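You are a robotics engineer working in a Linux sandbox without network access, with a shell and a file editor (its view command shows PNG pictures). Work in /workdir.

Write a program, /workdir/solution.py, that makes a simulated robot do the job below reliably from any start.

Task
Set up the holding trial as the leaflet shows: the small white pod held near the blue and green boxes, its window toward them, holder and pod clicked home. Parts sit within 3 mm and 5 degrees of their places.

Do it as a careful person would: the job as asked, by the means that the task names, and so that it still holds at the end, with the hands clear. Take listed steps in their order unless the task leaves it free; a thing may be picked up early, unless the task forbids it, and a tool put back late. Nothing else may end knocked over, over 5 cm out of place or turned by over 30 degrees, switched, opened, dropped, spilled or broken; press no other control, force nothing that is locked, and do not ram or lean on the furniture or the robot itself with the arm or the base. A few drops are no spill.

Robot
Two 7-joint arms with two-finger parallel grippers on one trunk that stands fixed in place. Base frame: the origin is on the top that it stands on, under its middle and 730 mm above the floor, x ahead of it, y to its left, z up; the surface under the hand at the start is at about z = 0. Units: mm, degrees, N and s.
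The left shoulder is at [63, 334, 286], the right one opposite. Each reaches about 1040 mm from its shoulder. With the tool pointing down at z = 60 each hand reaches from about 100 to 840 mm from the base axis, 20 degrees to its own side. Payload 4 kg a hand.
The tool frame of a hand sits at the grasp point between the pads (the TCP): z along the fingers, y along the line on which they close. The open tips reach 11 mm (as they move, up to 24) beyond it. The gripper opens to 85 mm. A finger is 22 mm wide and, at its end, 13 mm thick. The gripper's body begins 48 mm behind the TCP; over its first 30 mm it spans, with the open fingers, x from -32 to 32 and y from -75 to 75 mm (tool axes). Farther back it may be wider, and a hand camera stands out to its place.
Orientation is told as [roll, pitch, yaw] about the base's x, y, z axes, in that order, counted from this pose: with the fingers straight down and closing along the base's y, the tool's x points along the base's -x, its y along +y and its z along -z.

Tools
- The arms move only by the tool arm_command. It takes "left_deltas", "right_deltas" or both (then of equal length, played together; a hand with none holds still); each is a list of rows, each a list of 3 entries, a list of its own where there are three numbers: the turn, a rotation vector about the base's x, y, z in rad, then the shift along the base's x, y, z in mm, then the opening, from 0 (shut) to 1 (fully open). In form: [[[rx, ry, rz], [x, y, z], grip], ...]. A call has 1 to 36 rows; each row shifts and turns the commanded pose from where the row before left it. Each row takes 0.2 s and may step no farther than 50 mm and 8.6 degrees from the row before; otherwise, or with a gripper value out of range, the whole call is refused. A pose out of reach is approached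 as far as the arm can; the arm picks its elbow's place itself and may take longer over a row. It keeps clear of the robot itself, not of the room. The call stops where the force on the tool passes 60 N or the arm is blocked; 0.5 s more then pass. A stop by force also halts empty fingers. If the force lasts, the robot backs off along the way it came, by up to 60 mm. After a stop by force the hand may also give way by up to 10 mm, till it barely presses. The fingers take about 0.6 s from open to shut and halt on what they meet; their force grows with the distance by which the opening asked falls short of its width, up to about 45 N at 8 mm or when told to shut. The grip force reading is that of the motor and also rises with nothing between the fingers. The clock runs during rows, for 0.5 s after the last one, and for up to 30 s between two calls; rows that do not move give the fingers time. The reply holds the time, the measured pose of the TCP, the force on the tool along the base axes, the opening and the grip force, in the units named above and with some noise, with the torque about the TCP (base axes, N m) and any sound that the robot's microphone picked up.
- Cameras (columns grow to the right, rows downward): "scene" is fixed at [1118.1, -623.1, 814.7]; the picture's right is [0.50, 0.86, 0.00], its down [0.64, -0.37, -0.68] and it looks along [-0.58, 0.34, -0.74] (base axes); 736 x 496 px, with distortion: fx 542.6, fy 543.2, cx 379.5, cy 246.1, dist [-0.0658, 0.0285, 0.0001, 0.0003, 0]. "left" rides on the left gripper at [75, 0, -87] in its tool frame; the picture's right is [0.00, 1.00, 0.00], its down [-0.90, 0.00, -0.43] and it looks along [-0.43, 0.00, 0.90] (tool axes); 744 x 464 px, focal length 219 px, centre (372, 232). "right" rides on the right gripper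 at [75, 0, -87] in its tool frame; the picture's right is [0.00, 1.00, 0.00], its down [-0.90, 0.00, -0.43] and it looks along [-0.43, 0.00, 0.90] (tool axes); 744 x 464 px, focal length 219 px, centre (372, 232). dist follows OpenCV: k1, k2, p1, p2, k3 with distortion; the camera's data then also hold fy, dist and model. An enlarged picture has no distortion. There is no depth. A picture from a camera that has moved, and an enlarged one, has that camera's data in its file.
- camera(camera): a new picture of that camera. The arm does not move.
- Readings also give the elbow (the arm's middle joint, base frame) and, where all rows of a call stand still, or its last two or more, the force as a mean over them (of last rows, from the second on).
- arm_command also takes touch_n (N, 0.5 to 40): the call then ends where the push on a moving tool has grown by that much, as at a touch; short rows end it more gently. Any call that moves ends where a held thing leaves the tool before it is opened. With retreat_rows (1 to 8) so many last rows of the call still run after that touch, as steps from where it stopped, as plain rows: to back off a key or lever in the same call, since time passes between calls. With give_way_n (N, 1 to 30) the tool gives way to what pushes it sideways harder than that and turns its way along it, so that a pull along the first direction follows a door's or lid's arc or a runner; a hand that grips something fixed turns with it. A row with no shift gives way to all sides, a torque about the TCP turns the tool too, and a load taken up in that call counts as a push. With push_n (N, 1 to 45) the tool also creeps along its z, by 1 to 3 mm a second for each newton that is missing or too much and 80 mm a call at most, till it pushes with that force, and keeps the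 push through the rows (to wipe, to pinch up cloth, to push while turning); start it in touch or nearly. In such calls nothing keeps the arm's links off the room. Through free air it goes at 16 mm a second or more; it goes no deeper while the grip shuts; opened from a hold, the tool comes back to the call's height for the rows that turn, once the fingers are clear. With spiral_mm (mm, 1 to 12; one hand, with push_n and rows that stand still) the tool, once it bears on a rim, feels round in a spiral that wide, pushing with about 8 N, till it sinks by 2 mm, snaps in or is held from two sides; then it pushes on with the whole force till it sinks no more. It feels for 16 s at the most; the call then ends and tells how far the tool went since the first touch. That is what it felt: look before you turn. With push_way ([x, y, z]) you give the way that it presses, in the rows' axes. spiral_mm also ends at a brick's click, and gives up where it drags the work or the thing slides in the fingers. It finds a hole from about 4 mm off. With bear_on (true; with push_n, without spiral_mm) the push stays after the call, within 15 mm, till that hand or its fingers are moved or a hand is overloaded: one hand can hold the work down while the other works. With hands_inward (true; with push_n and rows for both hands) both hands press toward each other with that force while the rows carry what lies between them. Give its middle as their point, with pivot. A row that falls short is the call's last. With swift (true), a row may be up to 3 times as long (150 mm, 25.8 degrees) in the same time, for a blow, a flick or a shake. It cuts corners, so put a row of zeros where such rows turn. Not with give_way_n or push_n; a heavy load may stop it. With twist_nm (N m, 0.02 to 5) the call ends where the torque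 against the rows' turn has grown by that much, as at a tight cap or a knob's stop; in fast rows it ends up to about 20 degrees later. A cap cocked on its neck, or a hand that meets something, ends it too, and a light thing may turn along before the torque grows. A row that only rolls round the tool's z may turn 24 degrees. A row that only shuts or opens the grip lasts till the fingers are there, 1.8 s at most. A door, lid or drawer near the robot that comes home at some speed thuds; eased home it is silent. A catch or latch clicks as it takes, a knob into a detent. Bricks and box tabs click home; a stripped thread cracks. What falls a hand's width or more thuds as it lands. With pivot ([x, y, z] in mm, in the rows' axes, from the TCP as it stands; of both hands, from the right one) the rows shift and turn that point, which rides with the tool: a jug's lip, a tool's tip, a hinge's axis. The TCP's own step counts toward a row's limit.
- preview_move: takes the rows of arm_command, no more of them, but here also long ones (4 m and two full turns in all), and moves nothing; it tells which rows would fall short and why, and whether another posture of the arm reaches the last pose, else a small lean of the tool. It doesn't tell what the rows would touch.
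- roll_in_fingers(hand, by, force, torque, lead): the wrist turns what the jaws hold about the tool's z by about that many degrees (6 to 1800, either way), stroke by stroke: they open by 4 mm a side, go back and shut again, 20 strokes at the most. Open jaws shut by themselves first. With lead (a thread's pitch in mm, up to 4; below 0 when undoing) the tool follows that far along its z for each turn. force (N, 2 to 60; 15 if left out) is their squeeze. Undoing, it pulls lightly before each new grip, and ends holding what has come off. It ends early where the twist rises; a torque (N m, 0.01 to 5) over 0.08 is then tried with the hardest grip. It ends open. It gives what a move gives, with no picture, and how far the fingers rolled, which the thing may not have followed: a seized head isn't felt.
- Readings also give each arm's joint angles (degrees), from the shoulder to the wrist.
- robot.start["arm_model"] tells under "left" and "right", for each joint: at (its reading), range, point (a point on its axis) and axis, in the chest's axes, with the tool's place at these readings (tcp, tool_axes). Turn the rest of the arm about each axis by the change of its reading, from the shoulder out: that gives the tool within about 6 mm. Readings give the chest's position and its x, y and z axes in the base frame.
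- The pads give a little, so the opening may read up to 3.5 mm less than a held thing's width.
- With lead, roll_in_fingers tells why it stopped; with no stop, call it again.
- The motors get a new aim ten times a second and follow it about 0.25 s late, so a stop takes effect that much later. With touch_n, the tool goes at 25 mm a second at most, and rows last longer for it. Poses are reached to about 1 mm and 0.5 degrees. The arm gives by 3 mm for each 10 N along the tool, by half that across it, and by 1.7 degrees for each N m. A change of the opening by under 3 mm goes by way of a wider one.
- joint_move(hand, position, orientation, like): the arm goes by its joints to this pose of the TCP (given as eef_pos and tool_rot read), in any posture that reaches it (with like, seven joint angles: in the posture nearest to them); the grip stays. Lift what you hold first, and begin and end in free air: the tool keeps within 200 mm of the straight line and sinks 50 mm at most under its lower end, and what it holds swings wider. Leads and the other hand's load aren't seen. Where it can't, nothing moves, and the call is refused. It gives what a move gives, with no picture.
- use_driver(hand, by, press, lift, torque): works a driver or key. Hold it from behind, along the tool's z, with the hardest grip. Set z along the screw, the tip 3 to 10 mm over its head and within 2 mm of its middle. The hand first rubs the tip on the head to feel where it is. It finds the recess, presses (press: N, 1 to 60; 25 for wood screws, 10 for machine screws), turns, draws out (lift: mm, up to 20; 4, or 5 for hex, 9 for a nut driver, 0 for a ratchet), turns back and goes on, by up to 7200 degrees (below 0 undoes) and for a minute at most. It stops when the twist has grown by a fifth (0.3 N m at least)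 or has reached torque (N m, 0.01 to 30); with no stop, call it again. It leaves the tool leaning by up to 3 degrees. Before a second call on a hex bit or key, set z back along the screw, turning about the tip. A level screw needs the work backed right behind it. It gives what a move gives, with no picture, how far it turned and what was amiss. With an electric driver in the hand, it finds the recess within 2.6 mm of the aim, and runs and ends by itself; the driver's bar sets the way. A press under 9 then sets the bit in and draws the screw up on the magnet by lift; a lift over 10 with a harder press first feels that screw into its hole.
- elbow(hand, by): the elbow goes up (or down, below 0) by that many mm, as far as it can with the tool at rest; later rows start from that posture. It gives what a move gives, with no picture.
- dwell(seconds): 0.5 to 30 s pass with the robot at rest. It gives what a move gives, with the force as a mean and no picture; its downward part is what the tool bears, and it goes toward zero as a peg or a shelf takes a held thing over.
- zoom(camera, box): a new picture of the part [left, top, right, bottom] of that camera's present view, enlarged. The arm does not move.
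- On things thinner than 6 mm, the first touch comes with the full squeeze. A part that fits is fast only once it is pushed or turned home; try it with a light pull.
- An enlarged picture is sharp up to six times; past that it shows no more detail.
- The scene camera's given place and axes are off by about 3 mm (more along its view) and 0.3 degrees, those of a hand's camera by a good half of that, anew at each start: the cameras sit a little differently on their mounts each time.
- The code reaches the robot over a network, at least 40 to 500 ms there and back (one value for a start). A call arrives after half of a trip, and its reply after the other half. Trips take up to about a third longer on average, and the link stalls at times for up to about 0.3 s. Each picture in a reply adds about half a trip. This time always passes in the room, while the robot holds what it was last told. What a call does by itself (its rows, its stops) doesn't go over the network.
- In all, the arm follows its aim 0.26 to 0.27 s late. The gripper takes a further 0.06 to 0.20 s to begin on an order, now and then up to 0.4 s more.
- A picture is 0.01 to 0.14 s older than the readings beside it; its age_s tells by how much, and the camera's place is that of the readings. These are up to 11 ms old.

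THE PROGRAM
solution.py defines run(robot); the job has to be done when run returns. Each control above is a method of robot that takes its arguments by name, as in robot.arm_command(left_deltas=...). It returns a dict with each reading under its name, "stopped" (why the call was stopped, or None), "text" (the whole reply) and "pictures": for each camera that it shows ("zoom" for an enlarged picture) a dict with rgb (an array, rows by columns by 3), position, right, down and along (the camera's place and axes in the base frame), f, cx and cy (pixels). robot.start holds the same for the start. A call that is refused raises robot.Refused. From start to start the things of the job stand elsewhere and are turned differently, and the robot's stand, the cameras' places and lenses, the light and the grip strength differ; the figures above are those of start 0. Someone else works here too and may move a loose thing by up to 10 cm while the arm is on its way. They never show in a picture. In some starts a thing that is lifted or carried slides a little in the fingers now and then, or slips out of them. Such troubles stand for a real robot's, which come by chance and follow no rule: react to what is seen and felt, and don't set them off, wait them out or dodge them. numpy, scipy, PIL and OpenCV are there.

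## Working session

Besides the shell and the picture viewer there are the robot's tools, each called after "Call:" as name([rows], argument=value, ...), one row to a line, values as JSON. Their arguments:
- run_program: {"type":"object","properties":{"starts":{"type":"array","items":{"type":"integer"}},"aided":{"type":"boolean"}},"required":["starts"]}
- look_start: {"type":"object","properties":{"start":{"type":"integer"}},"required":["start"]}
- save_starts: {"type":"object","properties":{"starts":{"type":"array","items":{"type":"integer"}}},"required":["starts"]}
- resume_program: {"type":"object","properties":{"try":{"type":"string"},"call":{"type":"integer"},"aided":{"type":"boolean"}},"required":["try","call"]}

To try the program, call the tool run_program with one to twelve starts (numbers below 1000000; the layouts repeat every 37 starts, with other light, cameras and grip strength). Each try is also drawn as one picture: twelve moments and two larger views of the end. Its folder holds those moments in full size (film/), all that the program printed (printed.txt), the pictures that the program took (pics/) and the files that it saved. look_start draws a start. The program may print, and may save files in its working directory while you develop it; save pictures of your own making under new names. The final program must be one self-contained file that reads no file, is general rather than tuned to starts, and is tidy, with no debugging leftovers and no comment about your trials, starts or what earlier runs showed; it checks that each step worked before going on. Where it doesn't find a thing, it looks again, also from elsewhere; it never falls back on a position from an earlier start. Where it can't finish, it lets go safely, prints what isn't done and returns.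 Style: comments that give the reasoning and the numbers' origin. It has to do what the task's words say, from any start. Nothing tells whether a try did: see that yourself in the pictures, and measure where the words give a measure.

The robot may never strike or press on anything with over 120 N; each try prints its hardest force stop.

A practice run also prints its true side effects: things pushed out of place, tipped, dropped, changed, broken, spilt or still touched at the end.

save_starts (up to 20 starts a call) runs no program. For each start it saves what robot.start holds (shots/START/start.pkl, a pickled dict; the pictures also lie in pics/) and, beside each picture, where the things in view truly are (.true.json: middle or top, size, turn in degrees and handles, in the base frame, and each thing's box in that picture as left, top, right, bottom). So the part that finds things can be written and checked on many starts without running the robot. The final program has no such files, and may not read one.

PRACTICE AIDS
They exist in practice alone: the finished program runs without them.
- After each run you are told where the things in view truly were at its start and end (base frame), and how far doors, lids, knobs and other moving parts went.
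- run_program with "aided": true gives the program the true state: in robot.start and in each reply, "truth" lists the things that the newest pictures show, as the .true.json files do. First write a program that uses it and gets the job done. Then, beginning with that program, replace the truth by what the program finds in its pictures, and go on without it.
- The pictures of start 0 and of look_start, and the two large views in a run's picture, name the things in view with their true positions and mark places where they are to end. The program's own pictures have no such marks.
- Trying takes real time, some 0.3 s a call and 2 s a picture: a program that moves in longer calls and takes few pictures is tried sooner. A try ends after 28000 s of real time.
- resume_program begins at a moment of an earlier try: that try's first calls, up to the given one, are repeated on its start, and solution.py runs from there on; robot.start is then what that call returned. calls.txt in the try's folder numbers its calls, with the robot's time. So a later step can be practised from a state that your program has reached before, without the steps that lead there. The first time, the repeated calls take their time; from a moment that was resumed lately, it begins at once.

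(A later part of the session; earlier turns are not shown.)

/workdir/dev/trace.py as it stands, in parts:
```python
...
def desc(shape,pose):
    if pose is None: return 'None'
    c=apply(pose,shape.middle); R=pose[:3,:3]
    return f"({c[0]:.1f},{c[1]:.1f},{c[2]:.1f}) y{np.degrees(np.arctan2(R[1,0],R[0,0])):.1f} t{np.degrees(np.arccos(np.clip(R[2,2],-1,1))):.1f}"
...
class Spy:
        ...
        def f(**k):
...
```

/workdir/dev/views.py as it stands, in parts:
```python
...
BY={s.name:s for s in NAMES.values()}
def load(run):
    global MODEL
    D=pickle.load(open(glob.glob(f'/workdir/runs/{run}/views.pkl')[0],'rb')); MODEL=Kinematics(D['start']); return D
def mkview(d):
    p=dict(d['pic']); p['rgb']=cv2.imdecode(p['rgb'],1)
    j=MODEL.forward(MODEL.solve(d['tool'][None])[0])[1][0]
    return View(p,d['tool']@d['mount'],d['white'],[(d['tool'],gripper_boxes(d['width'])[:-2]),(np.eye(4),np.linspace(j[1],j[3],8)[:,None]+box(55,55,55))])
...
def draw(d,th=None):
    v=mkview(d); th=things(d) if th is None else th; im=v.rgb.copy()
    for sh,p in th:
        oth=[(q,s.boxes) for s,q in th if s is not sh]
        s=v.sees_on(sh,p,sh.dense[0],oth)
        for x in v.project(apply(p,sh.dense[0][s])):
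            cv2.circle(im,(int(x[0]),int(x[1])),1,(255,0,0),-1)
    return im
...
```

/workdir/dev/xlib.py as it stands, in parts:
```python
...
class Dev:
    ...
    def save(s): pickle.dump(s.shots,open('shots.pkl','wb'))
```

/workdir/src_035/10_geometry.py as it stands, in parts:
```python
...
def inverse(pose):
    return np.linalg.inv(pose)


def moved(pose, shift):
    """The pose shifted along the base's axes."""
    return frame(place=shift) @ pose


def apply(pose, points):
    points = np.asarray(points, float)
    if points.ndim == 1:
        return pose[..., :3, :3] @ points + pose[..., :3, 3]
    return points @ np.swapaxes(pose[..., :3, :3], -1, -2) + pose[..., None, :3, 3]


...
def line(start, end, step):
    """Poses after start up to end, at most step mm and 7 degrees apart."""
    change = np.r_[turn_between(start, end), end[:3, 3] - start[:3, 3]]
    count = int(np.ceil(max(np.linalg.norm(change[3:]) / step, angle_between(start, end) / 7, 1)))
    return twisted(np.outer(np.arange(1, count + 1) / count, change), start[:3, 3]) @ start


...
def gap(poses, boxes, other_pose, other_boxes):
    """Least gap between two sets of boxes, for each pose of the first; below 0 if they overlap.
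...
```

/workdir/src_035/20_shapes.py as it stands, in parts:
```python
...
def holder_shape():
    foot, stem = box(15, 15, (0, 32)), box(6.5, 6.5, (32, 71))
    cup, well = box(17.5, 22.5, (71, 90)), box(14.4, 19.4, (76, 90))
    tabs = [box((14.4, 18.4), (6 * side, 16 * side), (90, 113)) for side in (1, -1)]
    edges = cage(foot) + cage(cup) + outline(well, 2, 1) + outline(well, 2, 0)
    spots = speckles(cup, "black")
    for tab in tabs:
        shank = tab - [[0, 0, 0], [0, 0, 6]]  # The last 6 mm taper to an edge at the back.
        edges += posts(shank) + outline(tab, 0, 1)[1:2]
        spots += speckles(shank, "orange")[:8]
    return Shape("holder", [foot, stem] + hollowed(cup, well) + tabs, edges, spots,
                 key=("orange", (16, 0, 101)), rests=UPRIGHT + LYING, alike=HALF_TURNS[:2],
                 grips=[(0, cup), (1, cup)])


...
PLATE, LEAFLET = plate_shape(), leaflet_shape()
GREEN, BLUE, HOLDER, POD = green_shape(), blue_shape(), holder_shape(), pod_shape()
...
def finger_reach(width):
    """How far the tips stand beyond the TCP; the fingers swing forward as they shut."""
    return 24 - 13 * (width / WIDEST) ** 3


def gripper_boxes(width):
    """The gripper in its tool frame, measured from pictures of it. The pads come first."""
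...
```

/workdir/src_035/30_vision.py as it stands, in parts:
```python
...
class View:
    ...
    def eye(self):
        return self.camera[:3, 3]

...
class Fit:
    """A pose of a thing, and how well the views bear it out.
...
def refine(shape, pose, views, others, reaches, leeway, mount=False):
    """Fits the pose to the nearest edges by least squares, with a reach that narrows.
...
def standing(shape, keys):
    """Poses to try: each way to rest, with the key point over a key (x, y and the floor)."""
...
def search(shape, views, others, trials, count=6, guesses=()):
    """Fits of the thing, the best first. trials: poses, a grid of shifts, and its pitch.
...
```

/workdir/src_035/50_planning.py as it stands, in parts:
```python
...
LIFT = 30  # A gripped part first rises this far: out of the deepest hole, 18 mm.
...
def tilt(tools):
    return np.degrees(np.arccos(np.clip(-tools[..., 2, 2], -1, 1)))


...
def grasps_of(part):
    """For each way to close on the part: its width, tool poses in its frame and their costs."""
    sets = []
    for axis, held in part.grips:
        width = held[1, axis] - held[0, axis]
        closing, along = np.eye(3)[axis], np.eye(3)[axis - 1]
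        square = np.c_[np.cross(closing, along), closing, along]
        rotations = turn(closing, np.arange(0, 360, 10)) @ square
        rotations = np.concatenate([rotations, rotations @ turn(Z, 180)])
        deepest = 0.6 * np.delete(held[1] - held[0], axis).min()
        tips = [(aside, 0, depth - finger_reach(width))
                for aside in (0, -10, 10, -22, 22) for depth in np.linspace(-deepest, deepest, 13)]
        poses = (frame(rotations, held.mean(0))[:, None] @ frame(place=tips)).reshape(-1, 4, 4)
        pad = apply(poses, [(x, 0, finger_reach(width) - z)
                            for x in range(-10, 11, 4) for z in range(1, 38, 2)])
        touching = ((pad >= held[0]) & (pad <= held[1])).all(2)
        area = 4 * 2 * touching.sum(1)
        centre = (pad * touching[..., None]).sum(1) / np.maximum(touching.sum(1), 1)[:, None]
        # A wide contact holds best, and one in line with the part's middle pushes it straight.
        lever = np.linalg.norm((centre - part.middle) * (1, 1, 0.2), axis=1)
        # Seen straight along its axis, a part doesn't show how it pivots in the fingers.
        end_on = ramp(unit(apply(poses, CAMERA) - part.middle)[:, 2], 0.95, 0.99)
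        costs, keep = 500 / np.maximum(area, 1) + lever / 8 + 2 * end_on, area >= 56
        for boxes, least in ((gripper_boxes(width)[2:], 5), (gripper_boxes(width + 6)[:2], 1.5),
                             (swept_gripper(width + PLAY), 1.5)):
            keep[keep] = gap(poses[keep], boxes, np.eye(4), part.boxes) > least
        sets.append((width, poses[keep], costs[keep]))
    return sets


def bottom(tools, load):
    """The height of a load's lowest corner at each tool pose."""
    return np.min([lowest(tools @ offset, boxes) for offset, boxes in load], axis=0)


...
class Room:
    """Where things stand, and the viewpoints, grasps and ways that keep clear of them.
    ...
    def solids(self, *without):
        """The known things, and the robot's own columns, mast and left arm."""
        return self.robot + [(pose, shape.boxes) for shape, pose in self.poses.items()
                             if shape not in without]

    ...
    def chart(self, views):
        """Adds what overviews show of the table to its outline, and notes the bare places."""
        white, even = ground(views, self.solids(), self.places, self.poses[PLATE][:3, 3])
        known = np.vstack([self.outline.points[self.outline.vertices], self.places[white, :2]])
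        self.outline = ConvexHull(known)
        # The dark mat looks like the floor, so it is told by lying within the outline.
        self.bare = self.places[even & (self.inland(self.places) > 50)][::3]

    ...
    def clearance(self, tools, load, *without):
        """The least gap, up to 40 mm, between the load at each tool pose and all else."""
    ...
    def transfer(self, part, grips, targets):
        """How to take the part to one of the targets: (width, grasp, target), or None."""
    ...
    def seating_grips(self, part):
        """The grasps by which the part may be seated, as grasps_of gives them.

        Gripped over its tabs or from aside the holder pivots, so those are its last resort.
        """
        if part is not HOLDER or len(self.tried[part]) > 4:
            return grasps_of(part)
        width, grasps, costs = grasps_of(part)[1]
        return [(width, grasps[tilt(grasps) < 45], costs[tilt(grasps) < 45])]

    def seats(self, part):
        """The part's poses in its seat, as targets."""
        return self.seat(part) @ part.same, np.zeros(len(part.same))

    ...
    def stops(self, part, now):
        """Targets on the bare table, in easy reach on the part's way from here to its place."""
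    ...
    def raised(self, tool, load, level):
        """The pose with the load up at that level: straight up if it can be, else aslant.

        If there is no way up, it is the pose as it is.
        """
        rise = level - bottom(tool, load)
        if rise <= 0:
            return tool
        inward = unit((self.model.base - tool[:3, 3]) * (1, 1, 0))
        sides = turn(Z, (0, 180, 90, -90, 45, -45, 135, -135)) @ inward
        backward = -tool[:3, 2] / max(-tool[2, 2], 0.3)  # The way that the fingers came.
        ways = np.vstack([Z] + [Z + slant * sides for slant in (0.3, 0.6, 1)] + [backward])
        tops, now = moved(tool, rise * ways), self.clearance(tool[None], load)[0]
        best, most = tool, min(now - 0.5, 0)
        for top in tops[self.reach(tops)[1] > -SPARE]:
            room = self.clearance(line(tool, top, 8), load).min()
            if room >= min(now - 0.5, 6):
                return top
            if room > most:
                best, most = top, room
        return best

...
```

Call:
run_program(starts=[279,291,265,268,272,276,285,289], aided=true)

```text
start 279: the program ran to its end; ended at 1570 s after 743 calls; force stops 0; side effects: none; picture: runs/035_start279/film.png
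truly, at the start (base frame, mm): green trial box middle [781.0, -423.0, 21.0], turned -159.0 degrees; blue trial box middle [698.0, -535.0, 31.0], turned -8.0 degrees; pod holder middle [208.0, -295.0, 57.0], turned 151.0 degrees; small white pod middle [371.0, -101.0, 34.0], turned 60.0 degrees; leaflet middle [332.0, -542.0, 133.0], turned 131.0 degrees; parts mat middle [338.0, -86.0, 2.0], turned 97.0 degrees; trial plate middle [520.0, -286.0, 17.0], turned 135.0 degrees
truly, at the end (base frame, mm): green trial box middle [545.0, -312.0, 30.0], turned 135.0 degrees; blue trial box middle [536.0, -304.0, 74.0], turned 135.0 degrees; pod holder middle [230.0, -315.0, 19.0], turned 130.0 degrees; small white pod middle [371.0, -101.0, 34.0], turned 60.0 degrees; leaflet middle [334.0, -545.0, 133.0], turned 130.0 degrees; trial plate middle [520.0, -286.0, 17.0], turned 135.0 degrees; parts mat middle [338.0, -86.0, 2.0], turned 97.0 degrees
Setback: dropped on purpose
Setback: the part has slipped out of the fingers
Dead end: the holder is not to be found
Dead end: the holder is not to be found
Dead end: the holder is not to be found
Not done: the blue box was not seen home in the green box.
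Not done: the holder was not seen home in the plate.
Not done: the pod was not seen home in the holder.

start 291: the program ran to its end; ended at 2203 s after 871 calls; force stops 0; side effects: none; picture: runs/035_start291/film.png
truly, at the start (base frame, mm): green trial box middle [677.0, -512.0, 21.0], turned -52.0 degrees; blue trial box middle [440.0, -437.0, 31.0], turned -42.0 degrees; pod holder middle [192.0, -240.0, 61.0], turned 170.0 degrees; small white pod middle [284.0, 14.0, 30.0], turned -107.0 degrees; leaflet middle [326.0, -545.0, 133.0], turned 136.0 degrees; parts mat middle [283.0, -181.0, 2.0], turned 132.0 degrees; trial plate middle [520.0, -286.0, 17.0], turned 135.0 degrees
truly, at the end (base frame, mm): green trial box middle [544.0, -312.0, 30.0], turned 135.0 degrees; blue trial box middle [536.0, -304.0, 74.0], turned 135.0 degrees; pod holder middle [472.0, -239.0, 73.0], turned 135.0 degrees; small white pod middle [472.0, -239.0, 122.0], turned 135.0 degrees; trial plate middle [519.0, -287.0, 17.0], turned 135.0 degrees; parts mat middle [283.0, -181.0, 2.0], turned 132.0 degrees; leaflet middle [326.0, -545.0, 133.0], turned 136.0 degrees
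Setback: the part has slipped out of the fingers
Setback: the part has slipped out of the fingers
Setback: dropped on purpose
Setback: dropped on purpose
Setback: dropped on purpose
Setback: the part has slipped out of the fingers
Setback: dropped on purpose

start 265: the program ran to its end; ended at 2066 s after 872 calls; force stops 0; side effects: none; picture: runs/035_start265/film.png
truly, at the start (base frame, mm): green trial box middle [758.0, -347.0, 21.0], turned -150.0 degrees; blue trial box middle [457.0, -412.0, 31.0], turned -12.0 degrees; pod holder middle [310.0, -293.0, 61.0], turned 40.0 degrees; small white pod middle [320.0, -174.0, 34.0], turned 64.0 degrees; leaflet middle [285.0, -534.0, 133.0], turned 135.0 degrees; trial plate middle [520.0, -286.0, 17.0], turned 135.0 degrees; parts mat middle [336.0, -192.0, 2.0], turned 136.0 degrees
truly, at the end (base frame, mm): green trial box middle [545.0, -312.0, 30.0], turned 135.0 degrees; blue trial box middle [537.0, -304.0, 74.0], turned -45.0 degrees; pod holder middle [472.0, -240.0, 73.0], turned 135.0 degrees; small white pod middle [472.0, -241.0, 122.0], turned 135.0 degrees; trial plate middle [520.0, -286.0, 17.0], turned 135.0 degrees; leaflet middle [285.0, -534.0, 133.0], turned 135.0 degrees; parts mat middle [336.0, -192.0, 2.0], turned 136.0 degrees
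Setback: the green box is not squarely between the fingers
Setback: the green box is not where it should be
Setback: the part has slipped out of the fingers
Setback: dropped on purpose
Setback: dropped on purpose
Setback: dropped on purpose
Setback: dropped on purpose
Setback: dropped on purpose

start 268: the program ran to its end; ended at 2386 s after 1191 calls; force stops 0; side effects: none; picture: runs/035_start268/film.png
truly, at the start (base frame, mm): green trial box middle [323.0, -515.0, 21.0], turned 105.0 degrees; blue trial box middle [202.0, -537.0, 31.0], turned 73.0 degrees; pod holder middle [85.0, -191.0, 57.0], turned -68.0 degrees; small white pod middle [350.0, -171.0, 30.0], turned 122.0 degrees; trial plate middle [215.0, -320.0, 17.0], turned 90.0 degrees
truly, at the end (base frame, mm): green trial box middle [215.0, -356.0, 30.0], turned 90.0 degrees; blue trial box middle [216.0, -344.0, 74.0], turned 90.0 degrees; pod holder middle [215.0, -254.0, 73.0], turned 90.0 degrees; small white pod middle [215.0, -254.0, 123.0], turned 90.0 degrees; trial plate middle [215.0, -320.0, 17.0], turned 90.0 degrees; parts mat middle [200.0, -80.0, 2.0], turned 90.0 degrees; leaflet middle [-132.0, -263.0, 133.0], turned 90.0 degrees
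Setback: dropped on purpose
Setback: the green box is not where it should be
Setback: dropped on purpose
Setback: dropped on purpose
Setback: dropped on purpose
Setback: dropped on purpose
Setback: the arm fell short

start 272: the program ran to its end; ended at 2516 s after 1183 calls; force stops 0; side effects: none; picture: runs/035_start272/film.png
truly, at the start (base frame, mm): green trial box middle [782.0, -539.0, 21.0], turned -65.0 degrees; blue trial box middle [623.0, -600.0, 31.0], turned 67.0 degrees; pod holder middle [272.0, -333.0, 17.0], turned 118.0 degrees; small white pod middle [268.0, -174.0, 34.0], turned 132.0 degrees; leaflet middle [362.0, -587.0, 133.0], turned 134.0 degrees; trial plate middle [520.0, -286.0, 17.0], turned 135.0 degrees; parts mat middle [266.0, -170.0, 2.0], turned 132.0 degrees
truly, at the end (base frame, mm): green trial box middle [546.0, -312.0, 30.0], turned 135.0 degrees; blue trial box middle [537.0, -304.0, 74.0], turned -45.0 degrees; pod holder middle [473.0, -239.0, 73.0], turned 135.0 degrees; small white pod middle [474.0, -240.0, 123.0], turned 134.0 degrees; trial plate middle [520.0, -286.0, 17.0], turned 135.0 degrees; parts mat middle [266.0, -170.0, 2.0], turned 132.0 degrees; leaflet middle [362.0, -587.0, 133.0], turned 134.0 degrees
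Setback: the green box is not where it should be
Setback: the part has slipped out of the fingers
Setback: dropped on purpose
Setback: the part has slipped out of the fingers
Setback: dropped on purpose
Setback: dropped on purpose
Setback: dropped on purpose
Setback: the green box is not where it should be
Setback: the part has slipped out of the fingers
Setback: the part has slipped out of the fingers

start 276: the program ran to its end; ended at 4510 s after 1427 calls; force stops 0; side effects: ht pod on the floor; picture: runs/035_start276/film.png
truly, at the start (base frame, mm): green trial box middle [759.0, -527.0, 21.0], turned 34.0 degrees; blue trial box middle [602.0, -574.0, 31.0], turned -180.0 degrees; pod holder middle [425.0, -193.0, 61.0], turned -101.0 degrees; small white pod middle [542.0, -174.0, 33.0], turned 166.0 degrees; leaflet middle [314.0, -514.0, 133.0], turned 136.0 degrees; parts mat middle [436.0, -140.0, 2.0], turned 107.0 degrees; trial plate middle [590.0, -357.0, 17.0], turned 135.0 degrees
truly, at the end (base frame, mm): green trial box middle [616.0, -383.0, 30.0], turned 135.0 degrees; blue trial box middle [608.0, -375.0, 74.0], turned 135.0 degrees; pod holder middle [543.0, -310.0, 73.0], turned 135.0 degrees; small white pod middle [572.0, 181.0, -716.0], turned -147.0 degrees; trial plate middle [590.0, -357.0, 17.0], turned 135.0 degrees; parts mat middle [436.0, -140.0, 2.0], turned 107.0 degrees; leaflet middle [314.0, -514.0, 133.0], turned 136.0 degrees
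Setback: dropped on purpose
Setback: dropped on purpose
Setback: dropped on purpose
Setback: dropped on purpose
Dead end: the pod is not to be found
Dead end: the pod is not to be found
Dead end: the pod is not to be found
Not done: the blue box was not seen home in the green box.
Not done: the holder was not seen home in the plate.
Not done: the pod was not seen home in the holder.

start 285: the program ran to its end; ended at 1527 s after 775 calls; force stops 0; side effects: none; picture: runs/035_start285/film.png
truly, at the start (base frame, mm): green trial box middle [705.0, -369.0, 21.0], turned 51.0 degrees; blue trial box middle [559.0, -497.0, 31.0], turned -54.0 degrees; pod holder middle [182.0, -181.0, 57.0], turned 171.0 degrees; small white pod middle [281.0, -17.0, 34.0], turned -90.0 degrees; leaflet middle [324.0, -516.0, 133.0], turned 136.0 degrees; trial plate middle [449.0, -216.0, 17.0], turned 135.0 degrees; parts mat middle [275.0, -21.0, 2.0], turned 155.0 degrees
truly, at the end (base frame, mm): green trial box middle [475.0, -241.0, 30.0], turned 135.0 degrees; blue trial box middle [466.0, -232.0, 74.0], turned 136.0 degrees; pod holder middle [403.0, -168.0, 73.0], turned 135.0 degrees; small white pod middle [404.0, -168.0, 123.0], turned 135.0 degrees; trial plate middle [449.0, -216.0, 17.0], turned 135.0 degrees; parts mat middle [275.0, -21.0, 2.0], turned 155.0 degrees
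Setback: the green box is not where it should be
Setback: the part has slipped out of the fingers
Setback: dropped on purpose
Setback: dropped on purpose
Setback: dropped on purpose
Setback: the part has slipped out of the fingers

start 289: the program ran to its end; ended at 1426 s after 702 calls; force stops 0; side effects: none; picture: runs/035_start289/film.png
truly, at the start (base frame, mm): green trial box middle [784.0, -489.0, 21.0], turned -167.0 degrees; blue trial box middle [652.0, -545.0, 31.0], turned 97.0 degrees; pod holder middle [461.0, -399.0, 57.0], turned 70.0 degrees; small white pod middle [472.0, -278.0, 23.0], turned -45.0 degrees; leaflet middle [363.0, -543.0, 133.0], turned 136.0 degrees; parts mat middle [413.0, -210.0, 2.0], turned 127.0 degrees; trial plate middle [590.0, -357.0, 17.0], turned 135.0 degrees
truly, at the end (base frame, mm): green trial box middle [616.0, -383.0, 30.0], turned 135.0 degrees; blue trial box middle [607.0, -374.0, 74.0], turned 135.0 degrees; pod holder middle [544.0, -310.0, 73.0], turned 135.0 degrees; small white pod middle [544.0, -311.0, 122.0], turned 135.0 degrees; trial plate middle [590.0, -357.0, 17.0], turned 135.0 degrees; parts mat middle [413.0, -210.0, 2.0], turned 127.0 degrees; leaflet middle [363.0, -543.0, 133.0], turned 136.0 degrees
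Setback: dropped on purpose
Setback: dropped on purpose
Setback: dropped on purpose
Setback: the arm fell short
Setback: dropped on purpose
```

```bash
cd /workdir; grep -v "press aim\|posture fix" runs/035_start279/log.txt | awk '/STEP holder/{c++} c>=1' | cut -c1-240 | head -80
```

```text
 433.2 c206 STEP holder
 450.2 c217   search holde v[39, 40] m0.79 e958 iv1.4 (207.7,-295.3,56.6) y150.5 t0.4 T(208, -295, 57) y151 t0 rival m0.38 e523  3s
 450.2 c217   transfer w45 tilt 20->20 tip [23.  0. 81.] to (472.5,-239.7,72.5) y135.1 t0.0 q [[-3, 17, 0, 143, -14, 39, -13], [3, 36, 0, 97, -17, 61, -38]] 0s
 461.4 c223   confirm holde v41 m0.80 iv0.63 moved [0.2 0.5] (207.6,-295.4,56.7) y150.9 t0.3 T(208, -295, 57) y151 t0
 470.2 c229   hold v42 m0.77 change [-0.2  0.2 -0.2] [0.  0.2 0.2] (207.9,-294.9,86.5) y150.9 t0.3 T(208, -295, 86) y151 t0 2s
 470.2 c230     arm_command {} heard None stopped in row 9 : the held thing left the tool; the comma [291.2, -266.5, 160.1] w 0.1 
 473.3 c230 !! SETBACK in carry : the part has slipped out of the fingers
 479.4 c233 overview (0,)
 520.1 c258   search holde v[43, 44, 45, 46] m0.52 e622 iv1.5 (228.7,-316.7,16.3) y113.8 t84.5 T(230, -315, 19) y130 t86 rival m0.42 e475  14s
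 520.1 c258 STEP blue box
 557.0 c271   search holder nothing 225 keys T(230, -315, 19) y130 t86
 557.0 c271 !! SETBACK in examine : the holder is not there
 557.0 c271 overview (0,)
 605.5 c297   search holde v[49, 50, 51, 52] m0.49 e604 iv1.5 (229.6,-316.3,17.2) y109.8 t84.8 T(230, -315, 19) y130 t86 rival m0.42 e468  11s
 634.1 c309   search holder nothing 225 keys T(230, -315, 19) y130 t86
 634.1 c309 !! SETBACK in examine : the holder is not there
 634.1 c309 overview (1,)
 690.2 c338   search holde v[55, 56, 57, 58, 59] m0.47 e486 iv1.2 (229.9,-316.4,18.4) y125.2 t84.2 T(230, -315, 19) y130 t86 rival m0.38 e387  7s
 724.1 c351   search holde v[60, 61] m0.14 e-67 iv0.5 (217.3,-331.0,16.6) y43.2 t86.8 T(230, -315, 19) y130 t86   4s
 724.1 c351   search holder nothing 3592 keys T(230, -315, 19) y130 t86
 724.1 c351 !! SETBACK in examine : the holder is not there
 724.1 c351 overview (2,)
 782.0 c375   search holde v[62, 63, 64, 65] m0.57 e411 iv0.9 (230.7,-315.7,19.8) y131.5 t87.7 T(230, -315, 19) y130 t86 rival m0.38 e293  8s
 804.7 c386   search holder nothing 450 keys T(230, -315, 19) y130 t86
 804.7 c386 !! SETBACK in examine : the holder is not there
 827.6 c398   search holde v[68, 69] m0.44 e192 iv0.6 (227.5,-316.6,18.1) y-131.3 t86.8 T(230, -315, 19) y130 t86   2s
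 840.0 c403   search holder nothing 225 keys T(230, -315, 19) y130 t86
 840.0 c403 !! SETBACK in examine : the holder is not there
 840.0 c403 !! SETBACK in find : the holder is not to be found
 840.0 c403 overview (0,)
 889.4 c429   search holde v[71, 72, 73, 74] m0.50 e602 iv1.5 (228.6,-316.3,16.7) y106.3 t85.0 T(230, -315, 19) y130 t86 rival m0.43 e469  12s
 889.4 c429 STEP blue box
 915.1 c440   search holde v[75, 76] m0.05 e-304 iv0.9 (247.9,-297.3,26.1) y-168.1 t95.6 T(230, -315, 19) y130 t86   8s
 915.1 c440 !! SETBACK in examine : the holder is not there
 915.1 c440 overview (0,)
 956.2 c464   search holde v[77, 78, 79, 80] m0.49 e583 iv1.5 (228.9,-316.2,16.5) y117.5 t85.6 T(230, -315, 19) y130 t86 rival m0.41 e462  10s
 992.4 c477   search holder nothing 225 keys T(230, -315, 19) y130 t86
 992.4 c477 !! SETBACK in examine : the holder is not there
 992.4 c477 overview (1,)
1046.8 c505   search holde v[83, 84, 85, 86, 87] m0.50 e500 iv1.2 (229.8,-316.4,18.8) y118.3 t84.0 T(230, -315, 19) y130 t86 rival m0.40 e383  18s
1082.7 c518   search holder nothing 225 keys T(230, -315, 19) y130 t86
1082.7 c518 !! SETBACK in examine : the holder is not there
1082.7 c518 overview (2,)
1133.4 c542   search holde v[90, 91, 92, 93] m0.52 e387 iv0.9 (231.0,-315.6,19.8) y163.6 t87.9 T(230, -315, 19) y130 t86 rival m0.34 e255  15s
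1158.2 c553   search holder nothing 450 keys T(230, -315, 19) y130 t86
1158.2 c553 !! SETBACK in examine : the holder is not there
1181.5 c565   search holder nothing 450 keys T(230, -315, 19) y130 t86
1181.5 c565 !! SETBACK in examine : the holder is not there
1181.5 c565 !! SETBACK in find : the holder is not to be found
1181.5 c565 overview (0,)
1222.2 c589   search holde v[98, 99, 100, 101] m0.47 e568 iv1.5 (229.2,-316.4,15.8) y121.4 t84.7 T(230, -315, 19) y130 t86 rival m0.39 e455  6s
1222.2 c589 STEP blue box
1258.7 c602   search holde v[102, 103] m0.28 e97 iv0.9 (231.4,-313.9,19.4) y51.6 t82.7 T(230, -315, 19) y130 t86   6s
1258.7 c602   search holder nothing 3592 keys T(230, -315, 19) y130 t86
1258.7 c602 !! SETBACK in examine : the holder is not there
1258.7 c602 overview (0,)
1317.5 c628   search holde v[104, 105, 106, 107] m0.50 e601 iv1.5 (229.1,-316.0,16.9) y116.7 t85.4 T(230, -315, 19) y130 t86 rival m0.42 e479  7s
1354.6 c641   search holder nothing 225 keys T(230, -315, 19) y130 t86
1354.6 c641 !! SETBACK in examine : the holder is not there
1379.6 c653   search holde v[110, 111] m0.06 e-237 iv0.6 (251.4,-291.8,20.3) y159.5 t86.0 T(230, -315, 19) y130 t86   3s
1379.6 c653 !! SETBACK in examine : the holder is not there
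1379.6 c653 overview (1,)
1434.1 c682   search holde v[112, 113, 114, 115, 116] m0.48 e501 iv1.2 (229.5,-316.2,18.6) y117.6 t84.7 T(230, -315, 19) y130 t86 rival m0.39 e394  10s
1467.1 c695   search holder nothing 225 keys T(230, -315, 19) y130 t86
1467.1 c695 !! SETBACK in examine : the holder is not there
1467.1 c695 overview (2,)
1514.7 c719   search holde v[119, 120, 121, 122] m0.58 e405 iv0.9 (230.5,-315.8,19.1) y134.1 t87.8 T(230, -315, 19) y130 t86 rival m0.35 e258  21s
1541.2 c730   search holder nothing 450 keys T(230, -315, 19) y130 t86
1541.2 c730 !! SETBACK in examine : the holder is not there
1564.9 c742   search holder nothing 450 keys T(230, -315, 19) y130 t86
1564.9 c742 !! SETBACK in examine : the holder is not there
1564.9 c742 !! SETBACK in find : the holder is not to be found
1570.1 c743 END {'green': ((545, -312, 30), 135.0, 0), 'blue ': ((536, -304, 74), 135.0, 0), 'holde': ((230, -315, 19), 130.0, 86), 'pod': ((371, -101, 34), 60.0, 0), 'leafl': ((334, -545, 133), 130.0, 0), 'plate': ((520, -286, 17), 135.0, 
```

```bash
cd /workdir && for s in 268 289; do grep -v "press aim" runs/035_start$s/log.txt | grep -B8 -A6 "fell short" | cut -c1-250; echo ------; done; grep -h "REACH" runs/035_*/log.txt | cut -c1-200
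```

```text
1817.7 c900     posture fix [27. -3. 30.  1. -5. -1.  8.]
1834.5 c908     posture fix [-21.   0. -24.  -1.   3.  -1.  -5.]
1837.3 c910   search pod v[148, 149] m0.75 e485 iv1.1 (132.1,-309.5,13.6) y-114.2 t88.9 T(132, -309, 14) y95 t90 rival m0.65 e377  4s
1837.3 c910   transfer w60 tilt 39->40 tip [ 6. -8. 30.] to (226.1,104.0,14.0) y-120.0 t90.0 q [[7, 44, 0, 139, -3, 36, 2], [44, 51, 0, 101, -50, 54, -34]] 1s
1859.4 c917   confirm pod v150 m0.75 iv0.37 moved [0.5 1.3] (131.6,-309.5,13.6) y-31.1 t89.8 T(132, -309, 14) y95 t90
1868.2 c923   hold v151 m0.71 change [-0.1  0.1 -0.1] [-0.  -0.4 -0.1] (132.1,-309.4,43.6) y-18.1 t89.7 T(132, -309, 44) y-58 t90 2s
1868.2 c924     REACH right hand row 4 (row 4: the arm would meet the robot's body; short by 12.0 mm and 0.0 degrees)
1871.2 c925     REACH right hand row 1 (row 1: the arm would meet the robot's body; short by 3.0 mm and 0.0 degrees)
1872.0 c925 !! SETBACK in carry : the arm fell short
1883.7 c929   hold v152 m0.79 change [-0.1 -0.1  0.1] [-0.  -0.2  0. ] (225.9,103.0,34.5) y-46.4 t90.0 T(226, 103, 35) y108 t90 2s
1885.1 c931     arm_command {'touch_n': 3} heard None stopped in row 11 : the force on the tool changed by as mu [228.1, 99.9, 34.6] w 60.0 
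1892.5 c933 overview (0,)
1902.3 c937     posture fix [-25.  -2. -35.  -0.   9.  -6.  -9.]
1934.8 c958 STEP green box
1950.9 c963     posture fix [-27.  -1. -33.  -1.  10.   1. -12.]
------
 827.7 c418     posture fix [14. -2. 19.  1. -9. -2.  9.]
 841.9 c425     posture fix [-10.  -1. -21.  -0.  12.  -3.  -9.]
 844.6 c427   search pod v[69, 70] m0.54 e534 iv1.5 (450.3,-182.1,17.4) y118.0 t89.4 T(450, -182, 18) y-120 t90 rival m0.54 e402  3s
 844.6 c427   transfer w38 tilt 49->41 tip [ 0.  0. 29.] to (544.4,-311.2,122.0) y135.1 t0.7 q [[45, 62, 0, 81, 33, 79, -154], [-12, 60, 0, 54, -21, 102, -31]] 1s
 860.5 c434   confirm pod v71 m0.76 iv0.50 moved [0.6 0.3] (450.5,-182.1,18.0) y135.1 t89.7 T(450, -182, 18) y-120 t90
 869.2 c440   hold v72 m0.33 change [ 0.1 -0.1  0.1] [ 0.   0.1 -0. ] (451.1,-182.4,48.1) y162.1 t89.8 T(451, -182, 48) y141 t90 2s
 877.0 c441 DROP pod (531.8,-298.8,180.8) y134.0 t12.7
 879.0 c444     REACH right hand row 3 (row 3: joint 6 at its end (1 is at the shoulder); short by 4.0 mm and 0.0 degrees)
 884.0 c445 !! SETBACK in carry : the arm fell short
 889.9 c448 overview (0,)
 891.0 c449     SHORT [-2.5 -0.2 -4.4] [ 573. -325.  239.] [-15.9  60.6 -29.4  34.7   2.9 117.5 -57.2] 2 right_elbow: [408.3, -437.7, 492.9] right joints allow a turn about the tool's z of: [120.0, -230.0] chest position: [-0.1, -0.1, 285.9] chest ax
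 898.0 c450     SHORT [-4.4  0.8 -4.2] [ 315. -635.  349.] [-109.6   41.2  -82.3   79.9   13.9   89.2   77.3] 30 lbow: [-42.0, -583.6, 606.3] right joints allow a turn about the tool's z of: [290.0, -140.0] chest position: [-0.1, -0.1, 285.9] chest a
 900.8 c452     posture fix [15. -4. 20.  2. -6. -1.  5.]
 908.7 c458     posture fix [12. -1. 17.  1. -4.  2.  5.]
 932.7 c473   search pod v[73, 74, 75, 76] m0.77 e1032 iv2.6 (373.9,-367.1,12.3) y-50.0 t90.6 T(374, -367, 14) y-164 t90 rival m0.59 e703  36s
------
1868.2 c924     REACH right hand row 4 (row 4: the arm would meet the robot's body; short by 12.0 mm and 0.0 degrees)
1871.2 c925     REACH right hand row 1 (row 1: the arm would meet the robot's body; short by 3.0 mm and 0.0 degrees)
 879.0 c444     REACH right hand row 3 (row 3: joint 6 at its end (1 is at the shoulder); short by 4.0 mm and 0.0 degrees)
```

View /workdir/runs/035_start279/film.png

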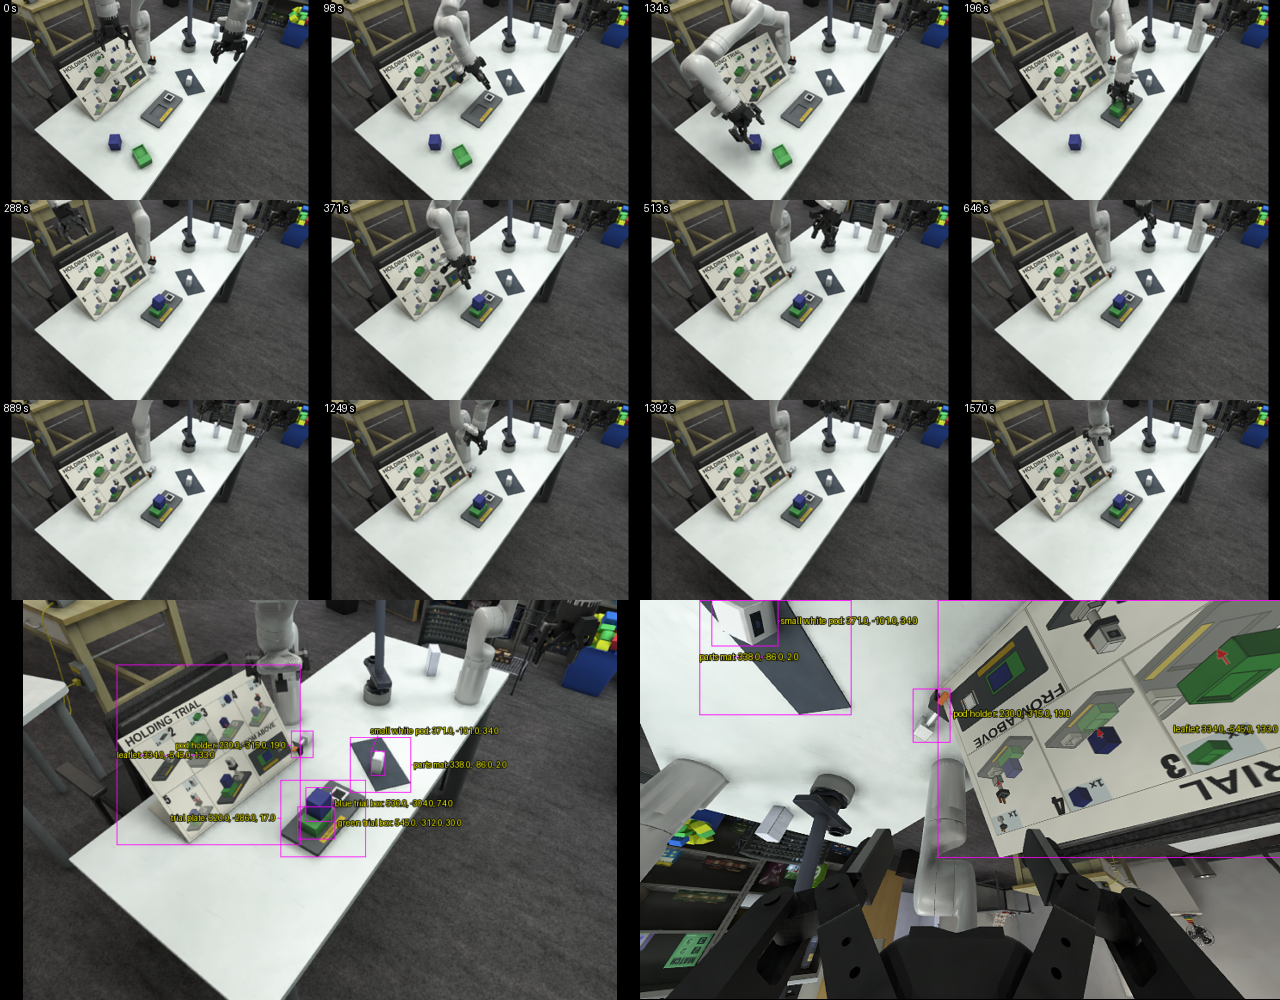

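```bash
cd /workdir && cat dev/lib.py dev/views.py; grep "leafl" runs/035_start279/log.txt | cut -c1-200 | head -3; OMP_NUM_THREADS=1 python3 dev/views.py 035_start279 47 48 53 54 60 61
```

```text
import glob,pickle,time,sys
for _f in sorted(glob.glob('/workdir/src/*.py')): exec(compile(open(_f).read(),_f,'exec'))
from PIL import Image
NAMES={'trial plate':PLATE,'green trial box':GREEN,'blue trial box':BLUE,'pod holder':HOLDER,'small white pod':POD,'leaflet':LEAFLET}
def desc(shape,pose):
    c=apply(pose,shape.middle); R=pose[:3,:3]
    return f"({c[0]:.1f},{c[1]:.1f},{c[2]:.1f}) yaw {np.degrees(np.arctan2(R[1,0],R[0,0])):.1f} tilt {np.degrees(np.arccos(np.clip(R[2,2],-1,1))):.1f} zdir {np.degrees(np.arctan2(R[1,2],R[0,2])):.0f}"
def overlay(view,things,k=1,others=[]):
    im=cv2.resize(view.rgb,None,fx=k,fy=k,interpolation=cv2.INTER_CUBIC)
    for shape,pose in things:
        s=view.sees_on(shape,pose,shape.dense[0],others)
        for p in view.project(apply(pose,shape.dense[0][s])):
            u,v=(p*k).astype(int)
            im[v,u]=(255,0,0)
    return im
exec(open('/workdir/dev/lib.py').read())
BY={s.name:s for s in NAMES.values()}
def load(run):
    global MODEL
    D=pickle.load(open(glob.glob(f'/workdir/runs/{run}/views.pkl')[0],'rb')); MODEL=Kinematics(D['start']); return D
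def mkview(d):
    p=dict(d['pic']); p['rgb']=cv2.imdecode(p['rgb'],1)
    j=MODEL.forward(MODEL.solve(d['tool'][None])[0])[1][0]
    return View(p,d['tool']@d['mount'],d['white'],[(d['tool'],gripper_boxes(d['width'])[:-2]),(np.eye(4),np.linspace(j[1],j[3],8)[:,None]+box(55,55,55))])
def things(d):
    t=[(BY[k],p) for k,p in d['poses'].items()]
    if d['held'] and d['held'] not in d['poses']: t.append((BY[d['held']],d['tool']@d['hold']))
    return t
def draw(d,th=None):
    v=mkview(d); th=things(d) if th is None else th; im=v.rgb.copy()
    for sh,p in th:
        oth=[(q,s.boxes) for s,q in th if s is not sh]
        s=v.sees_on(sh,p,sh.dense[0],oth)
        for x in v.project(apply(p,sh.dense[0][s])):
            cv2.circle(im,(int(x[0]),int(x[1])),1,(255,0,0),-1)
    return im
if __name__=='__main__':
    D=load(sys.argv[1]); ims=[]
    for i in sys.argv[2:]:
        raw=i.endswith('r'); i=int(i.rstrip('r'))
        im=mkview(D['views'][i]).rgb.copy() if raw else draw(D['views'][i])
        im=cv2.resize(im,(744,464)); cv2.putText(im,str(i),(5,25),0,0.8,(255,0,255),2); ims.append(im)
    while len(ims)%2: ims.append(ims[0]*0)
    Image.fromarray(np.vstack([np.hstack(ims[k:k+2]) for k in range(0,len(ims),2)])).save('/workdir/v.png')
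  39.0 c13   search leafl v[0, 1, 2, 3] m0.59 e2944 iv2.7 (304.1,-565.4,99.7) y131.3 t60.1 T(332, -542, 133) y131 t0 rival m0.14 e170  25s
1570.1 c743 END {'green': ((545, -312, 30), 135.0, 0), 'blue ': ((536, -304, 74), 135.0, 0), 'holde': ((230, -315, 19), 130.0, 86), 'pod': ((371, -101, 34), 60.0, 0), 'leafl': ((334, -545, 133), 130.0
```

View /workdir/v.png

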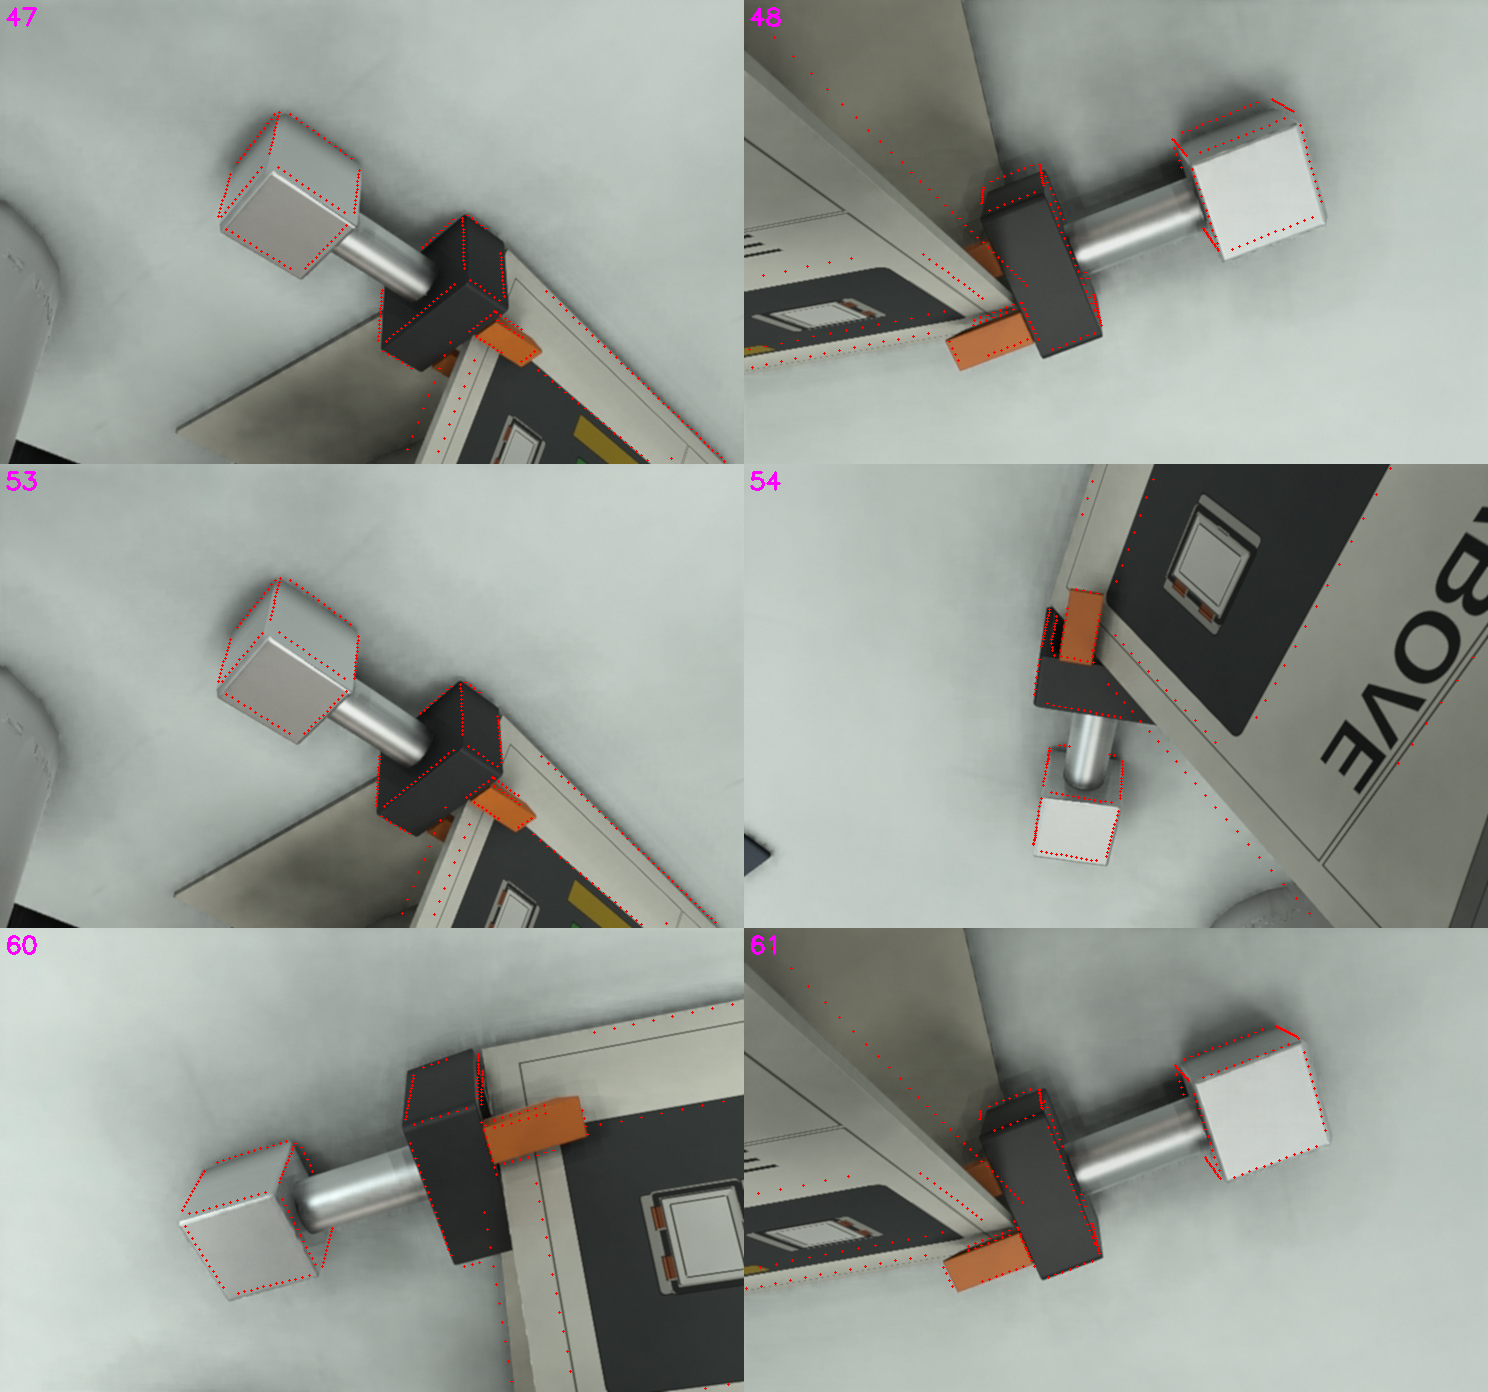

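```bash
cd /workdir && cat > dev/t279.py <<'P'
import sys; sys.argv=sys.argv[:1]
__name__='x'
exec(open('/workdir/dev/views.py').read())
D=load('035_start279'); V=D['views']
room=Room(MODEL); room.poses.update({BY[k]:p for k,p in V[47]['poses'].items()})
ov=[mkview(V[i]) for i in (43,44,45,46)]
L=room.poses[LEAFLET]; print('old',desc(LEAFLET,L),Fit(LEAFLET,L,ov,room.solids(LEAFLET)).match)
for reaches in ((8,6,4,3,2),(12,8,6,4,3,2,1.2)):
    L2=refine(LEAFLET,L,ov,room.solids(LEAFLET),reaches,(1,1,1,10,10,10)); print('new',desc(LEAFLET,L2),Fit(LEAFLET,L2,ov,room.solids(LEAFLET)).match, np.round(apply(L2,(210,3,0))-apply(L,(210,3,0)),1))
room.poses[LEAFLET]=L2
room.chart(ov)
pose=room.poses[HOLDER]; others=room.solids(HOLDER)
for ids in ((47,48),(53,54),(60,61)):
    views=[mkview(V[i]) for i in ids]
    key=apply(pose,HOLDER.key_point)
    fits=search(HOLDER,views,others,standing(HOLDER,[(*key[:2],0)]),guesses=[pose])
    print(ids,[(round(f.match,2),round(f.evidence),desc(HOLDER,f.pose),round(float(gap(f.pose[None],HOLDER.boxes,L2,LEAFLET.boxes)[0]),1)) for f in fits[:2]])
    if fits and fits[0].match>0.5: good=fits[0].pose
room.poses[HOLDER]=good
t=time.time(); print('seat',room.transfer(HOLDER,room.seating_grips(HOLDER),room.seats(HOLDER)) is not None)
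pl=room.transfer(HOLDER,grasps_of(HOLDER),room.stops(HOLDER,good)); print('stop',pl and (pl[0],tilt(good@pl[1]),apply(pl[1],finger_reach(pl[0])*Z)),time.time()-t)
for h in range(0,60,5): print(h,np.round(gap(moved(good,h*Z)[None],HOLDER.boxes,L2,LEAFLET.boxes),1))
ims=[draw(V[i],[(HOLDER,good),(LEAFLET,L2)]) for i in (47,48,54,60)]
ims=[cv2.resize(i,(744,464)) for i in ims]
Image.fromarray(np.vstack([np.hstack(ims[:2]),np.hstack(ims[2:])])).save('/workdir/v.png')
P
OMP_NUM_THREADS=1 python3 dev/t279.py
```

```text
old (304.1,-565.4,99.7) yaw 131.3 tilt 60.1 zdir 41 0.47674679007505383
new (306.2,-567.0,99.9) yaw 131.0 tilt 59.8 zdir 41 0.5950676250880258 [ 3.6 -1.3  0.6]
new (305.4,-567.5,97.6) yaw 130.4 tilt 58.8 zdir 40 0.5702971700367678 [6.3 0.3 2.5]
(47, 48) [(np.float64(0.71), 541, '(229.7,-315.2,19.5) yaw 128.7 tilt 86.7 zdir -40', -1.5), (np.float64(0.71), 540, '(229.7,-315.2,19.5) yaw 133.1 tilt 86.7 zdir -39', -1.4)]
(53, 54) [(np.float64(0.68), 529, '(229.5,-315.9,19.3) yaw 125.5 tilt 86.2 zdir -39', -2.0), (np.float64(0.68), 529, '(229.5,-315.9,19.3) yaw 126.2 tilt 86.2 zdir -39', -1.9)]
(60, 61) [(np.float64(0.76), 529, '(229.5,-315.6,19.1) yaw 125.6 tilt 86.2 zdir -39', -1.7), (np.float64(0.76), 526, '(229.5,-315.6,19.1) yaw 125.7 tilt 86.2 zdir -39', -1.7)]
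seat False
stop None 3.631136655807495
0 [-1.7]
5 [-5.9]
10 [-6.5]
15 [-7.7]
20 [-8.5]
25 [-5.9]
30 [-4.1]
35 [-4.6]
40 [-4.6]
45 [-5.4]
50 [-5.7]
55 [-6.]
```

```bash
cd /workdir && python3 - <<'P'
p='src/20_shapes.py'; s=open(p).read()
s=s.replace("grips=[(0, cup), (1, cup)])","grips=[(0, cup), (1, cup), (0, foot), (1, foot)])")
open(p,'w').write(s)
p='src/50_planning.py'; s=open(p).read()
s=s.replace('''        for boxes, least in ((gripper_boxes(width)[2:], 5),''','''        costs += 40 * (held[1, 2] < part.middle[2])  # A grip at the foot is the last resort.
        for boxes, least in ((gripper_boxes(width)[2:], 5),''')
s=s.replace('''        Gripped over its tabs or from aside the holder pivots, so those are its last resort.
        """
        if part is not HOLDER or len(self.tried[part]) > 4:
            return grasps_of(part)
''','''        Gripped over its tabs or from aside the holder pivots, so those are its last resort.
        """
        if part is not HOLDER:
            return grasps_of(part)
        if len(self.tried[part]) > 4:
            return grasps_of(part)[:2]
''')
s=s.replace("for slant in (0.3, 0.6, 1)]","for slant in (0.3, 0.6, 1, 2)]")
open(p,'w').write(s)
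P
cat >> dev/t279.py <<'P'
w,g,tg=pl; tool=good@g; del room.poses[HOLDER]
load=[(np.eye(4),gripper_boxes(w)),(inverse(g),HOLDER.boxes)]
print('target',desc(HOLDER,tg),'now',room.clearance(tool[None],load))
top=room.raised(tool,load,bottom(tool,load)+LIFT); print('way',np.round((top-tool)[:3,3]),np.round(room.clearance(line(tool,top,3),load),1))
P
sed -i 's/^for ids in .*/for ids in ((47,48),):/' dev/t279.py; OMP_NUM_THREADS=1 python3 dev/t279.py
```

```text
old (304.1,-565.4,99.7) yaw 131.3 tilt 60.1 zdir 41 0.47674679007505383
new (306.2,-567.0,99.9) yaw 131.0 tilt 59.8 zdir 41 0.5950676250880258 [ 3.6 -1.3  0.6]
new (305.4,-567.5,97.6) yaw 130.4 tilt 58.8 zdir 40 0.5702971700367678 [6.3 0.3 2.5]
(47, 48) [(np.float64(0.71), 541, '(229.7,-315.2,19.5) yaw 128.7 tilt 86.7 zdir -40', -1.5), (np.float64(0.71), 540, '(229.7,-315.2,19.5) yaw 133.1 tilt 86.7 zdir -39', -1.4)]
seat False
stop None 5.180562496185303
0 [-1.5]
5 [-5.8]
10 [-6.4]
15 [-7.7]
20 [-8.3]
25 [-5.7]
30 [-4.2]
35 [-4.6]
40 [-4.8]
45 [-5.3]
50 [-5.6]
55 [-5.9]Traceback (most recent call last):
  File "/workdir/dev/t279.py", line 26, in <module>
    w,g,tg=pl; tool=good@g; del room.poses[HOLDER]
    ^^^^^^
TypeError: cannot unpack non-iterable NoneType object
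```

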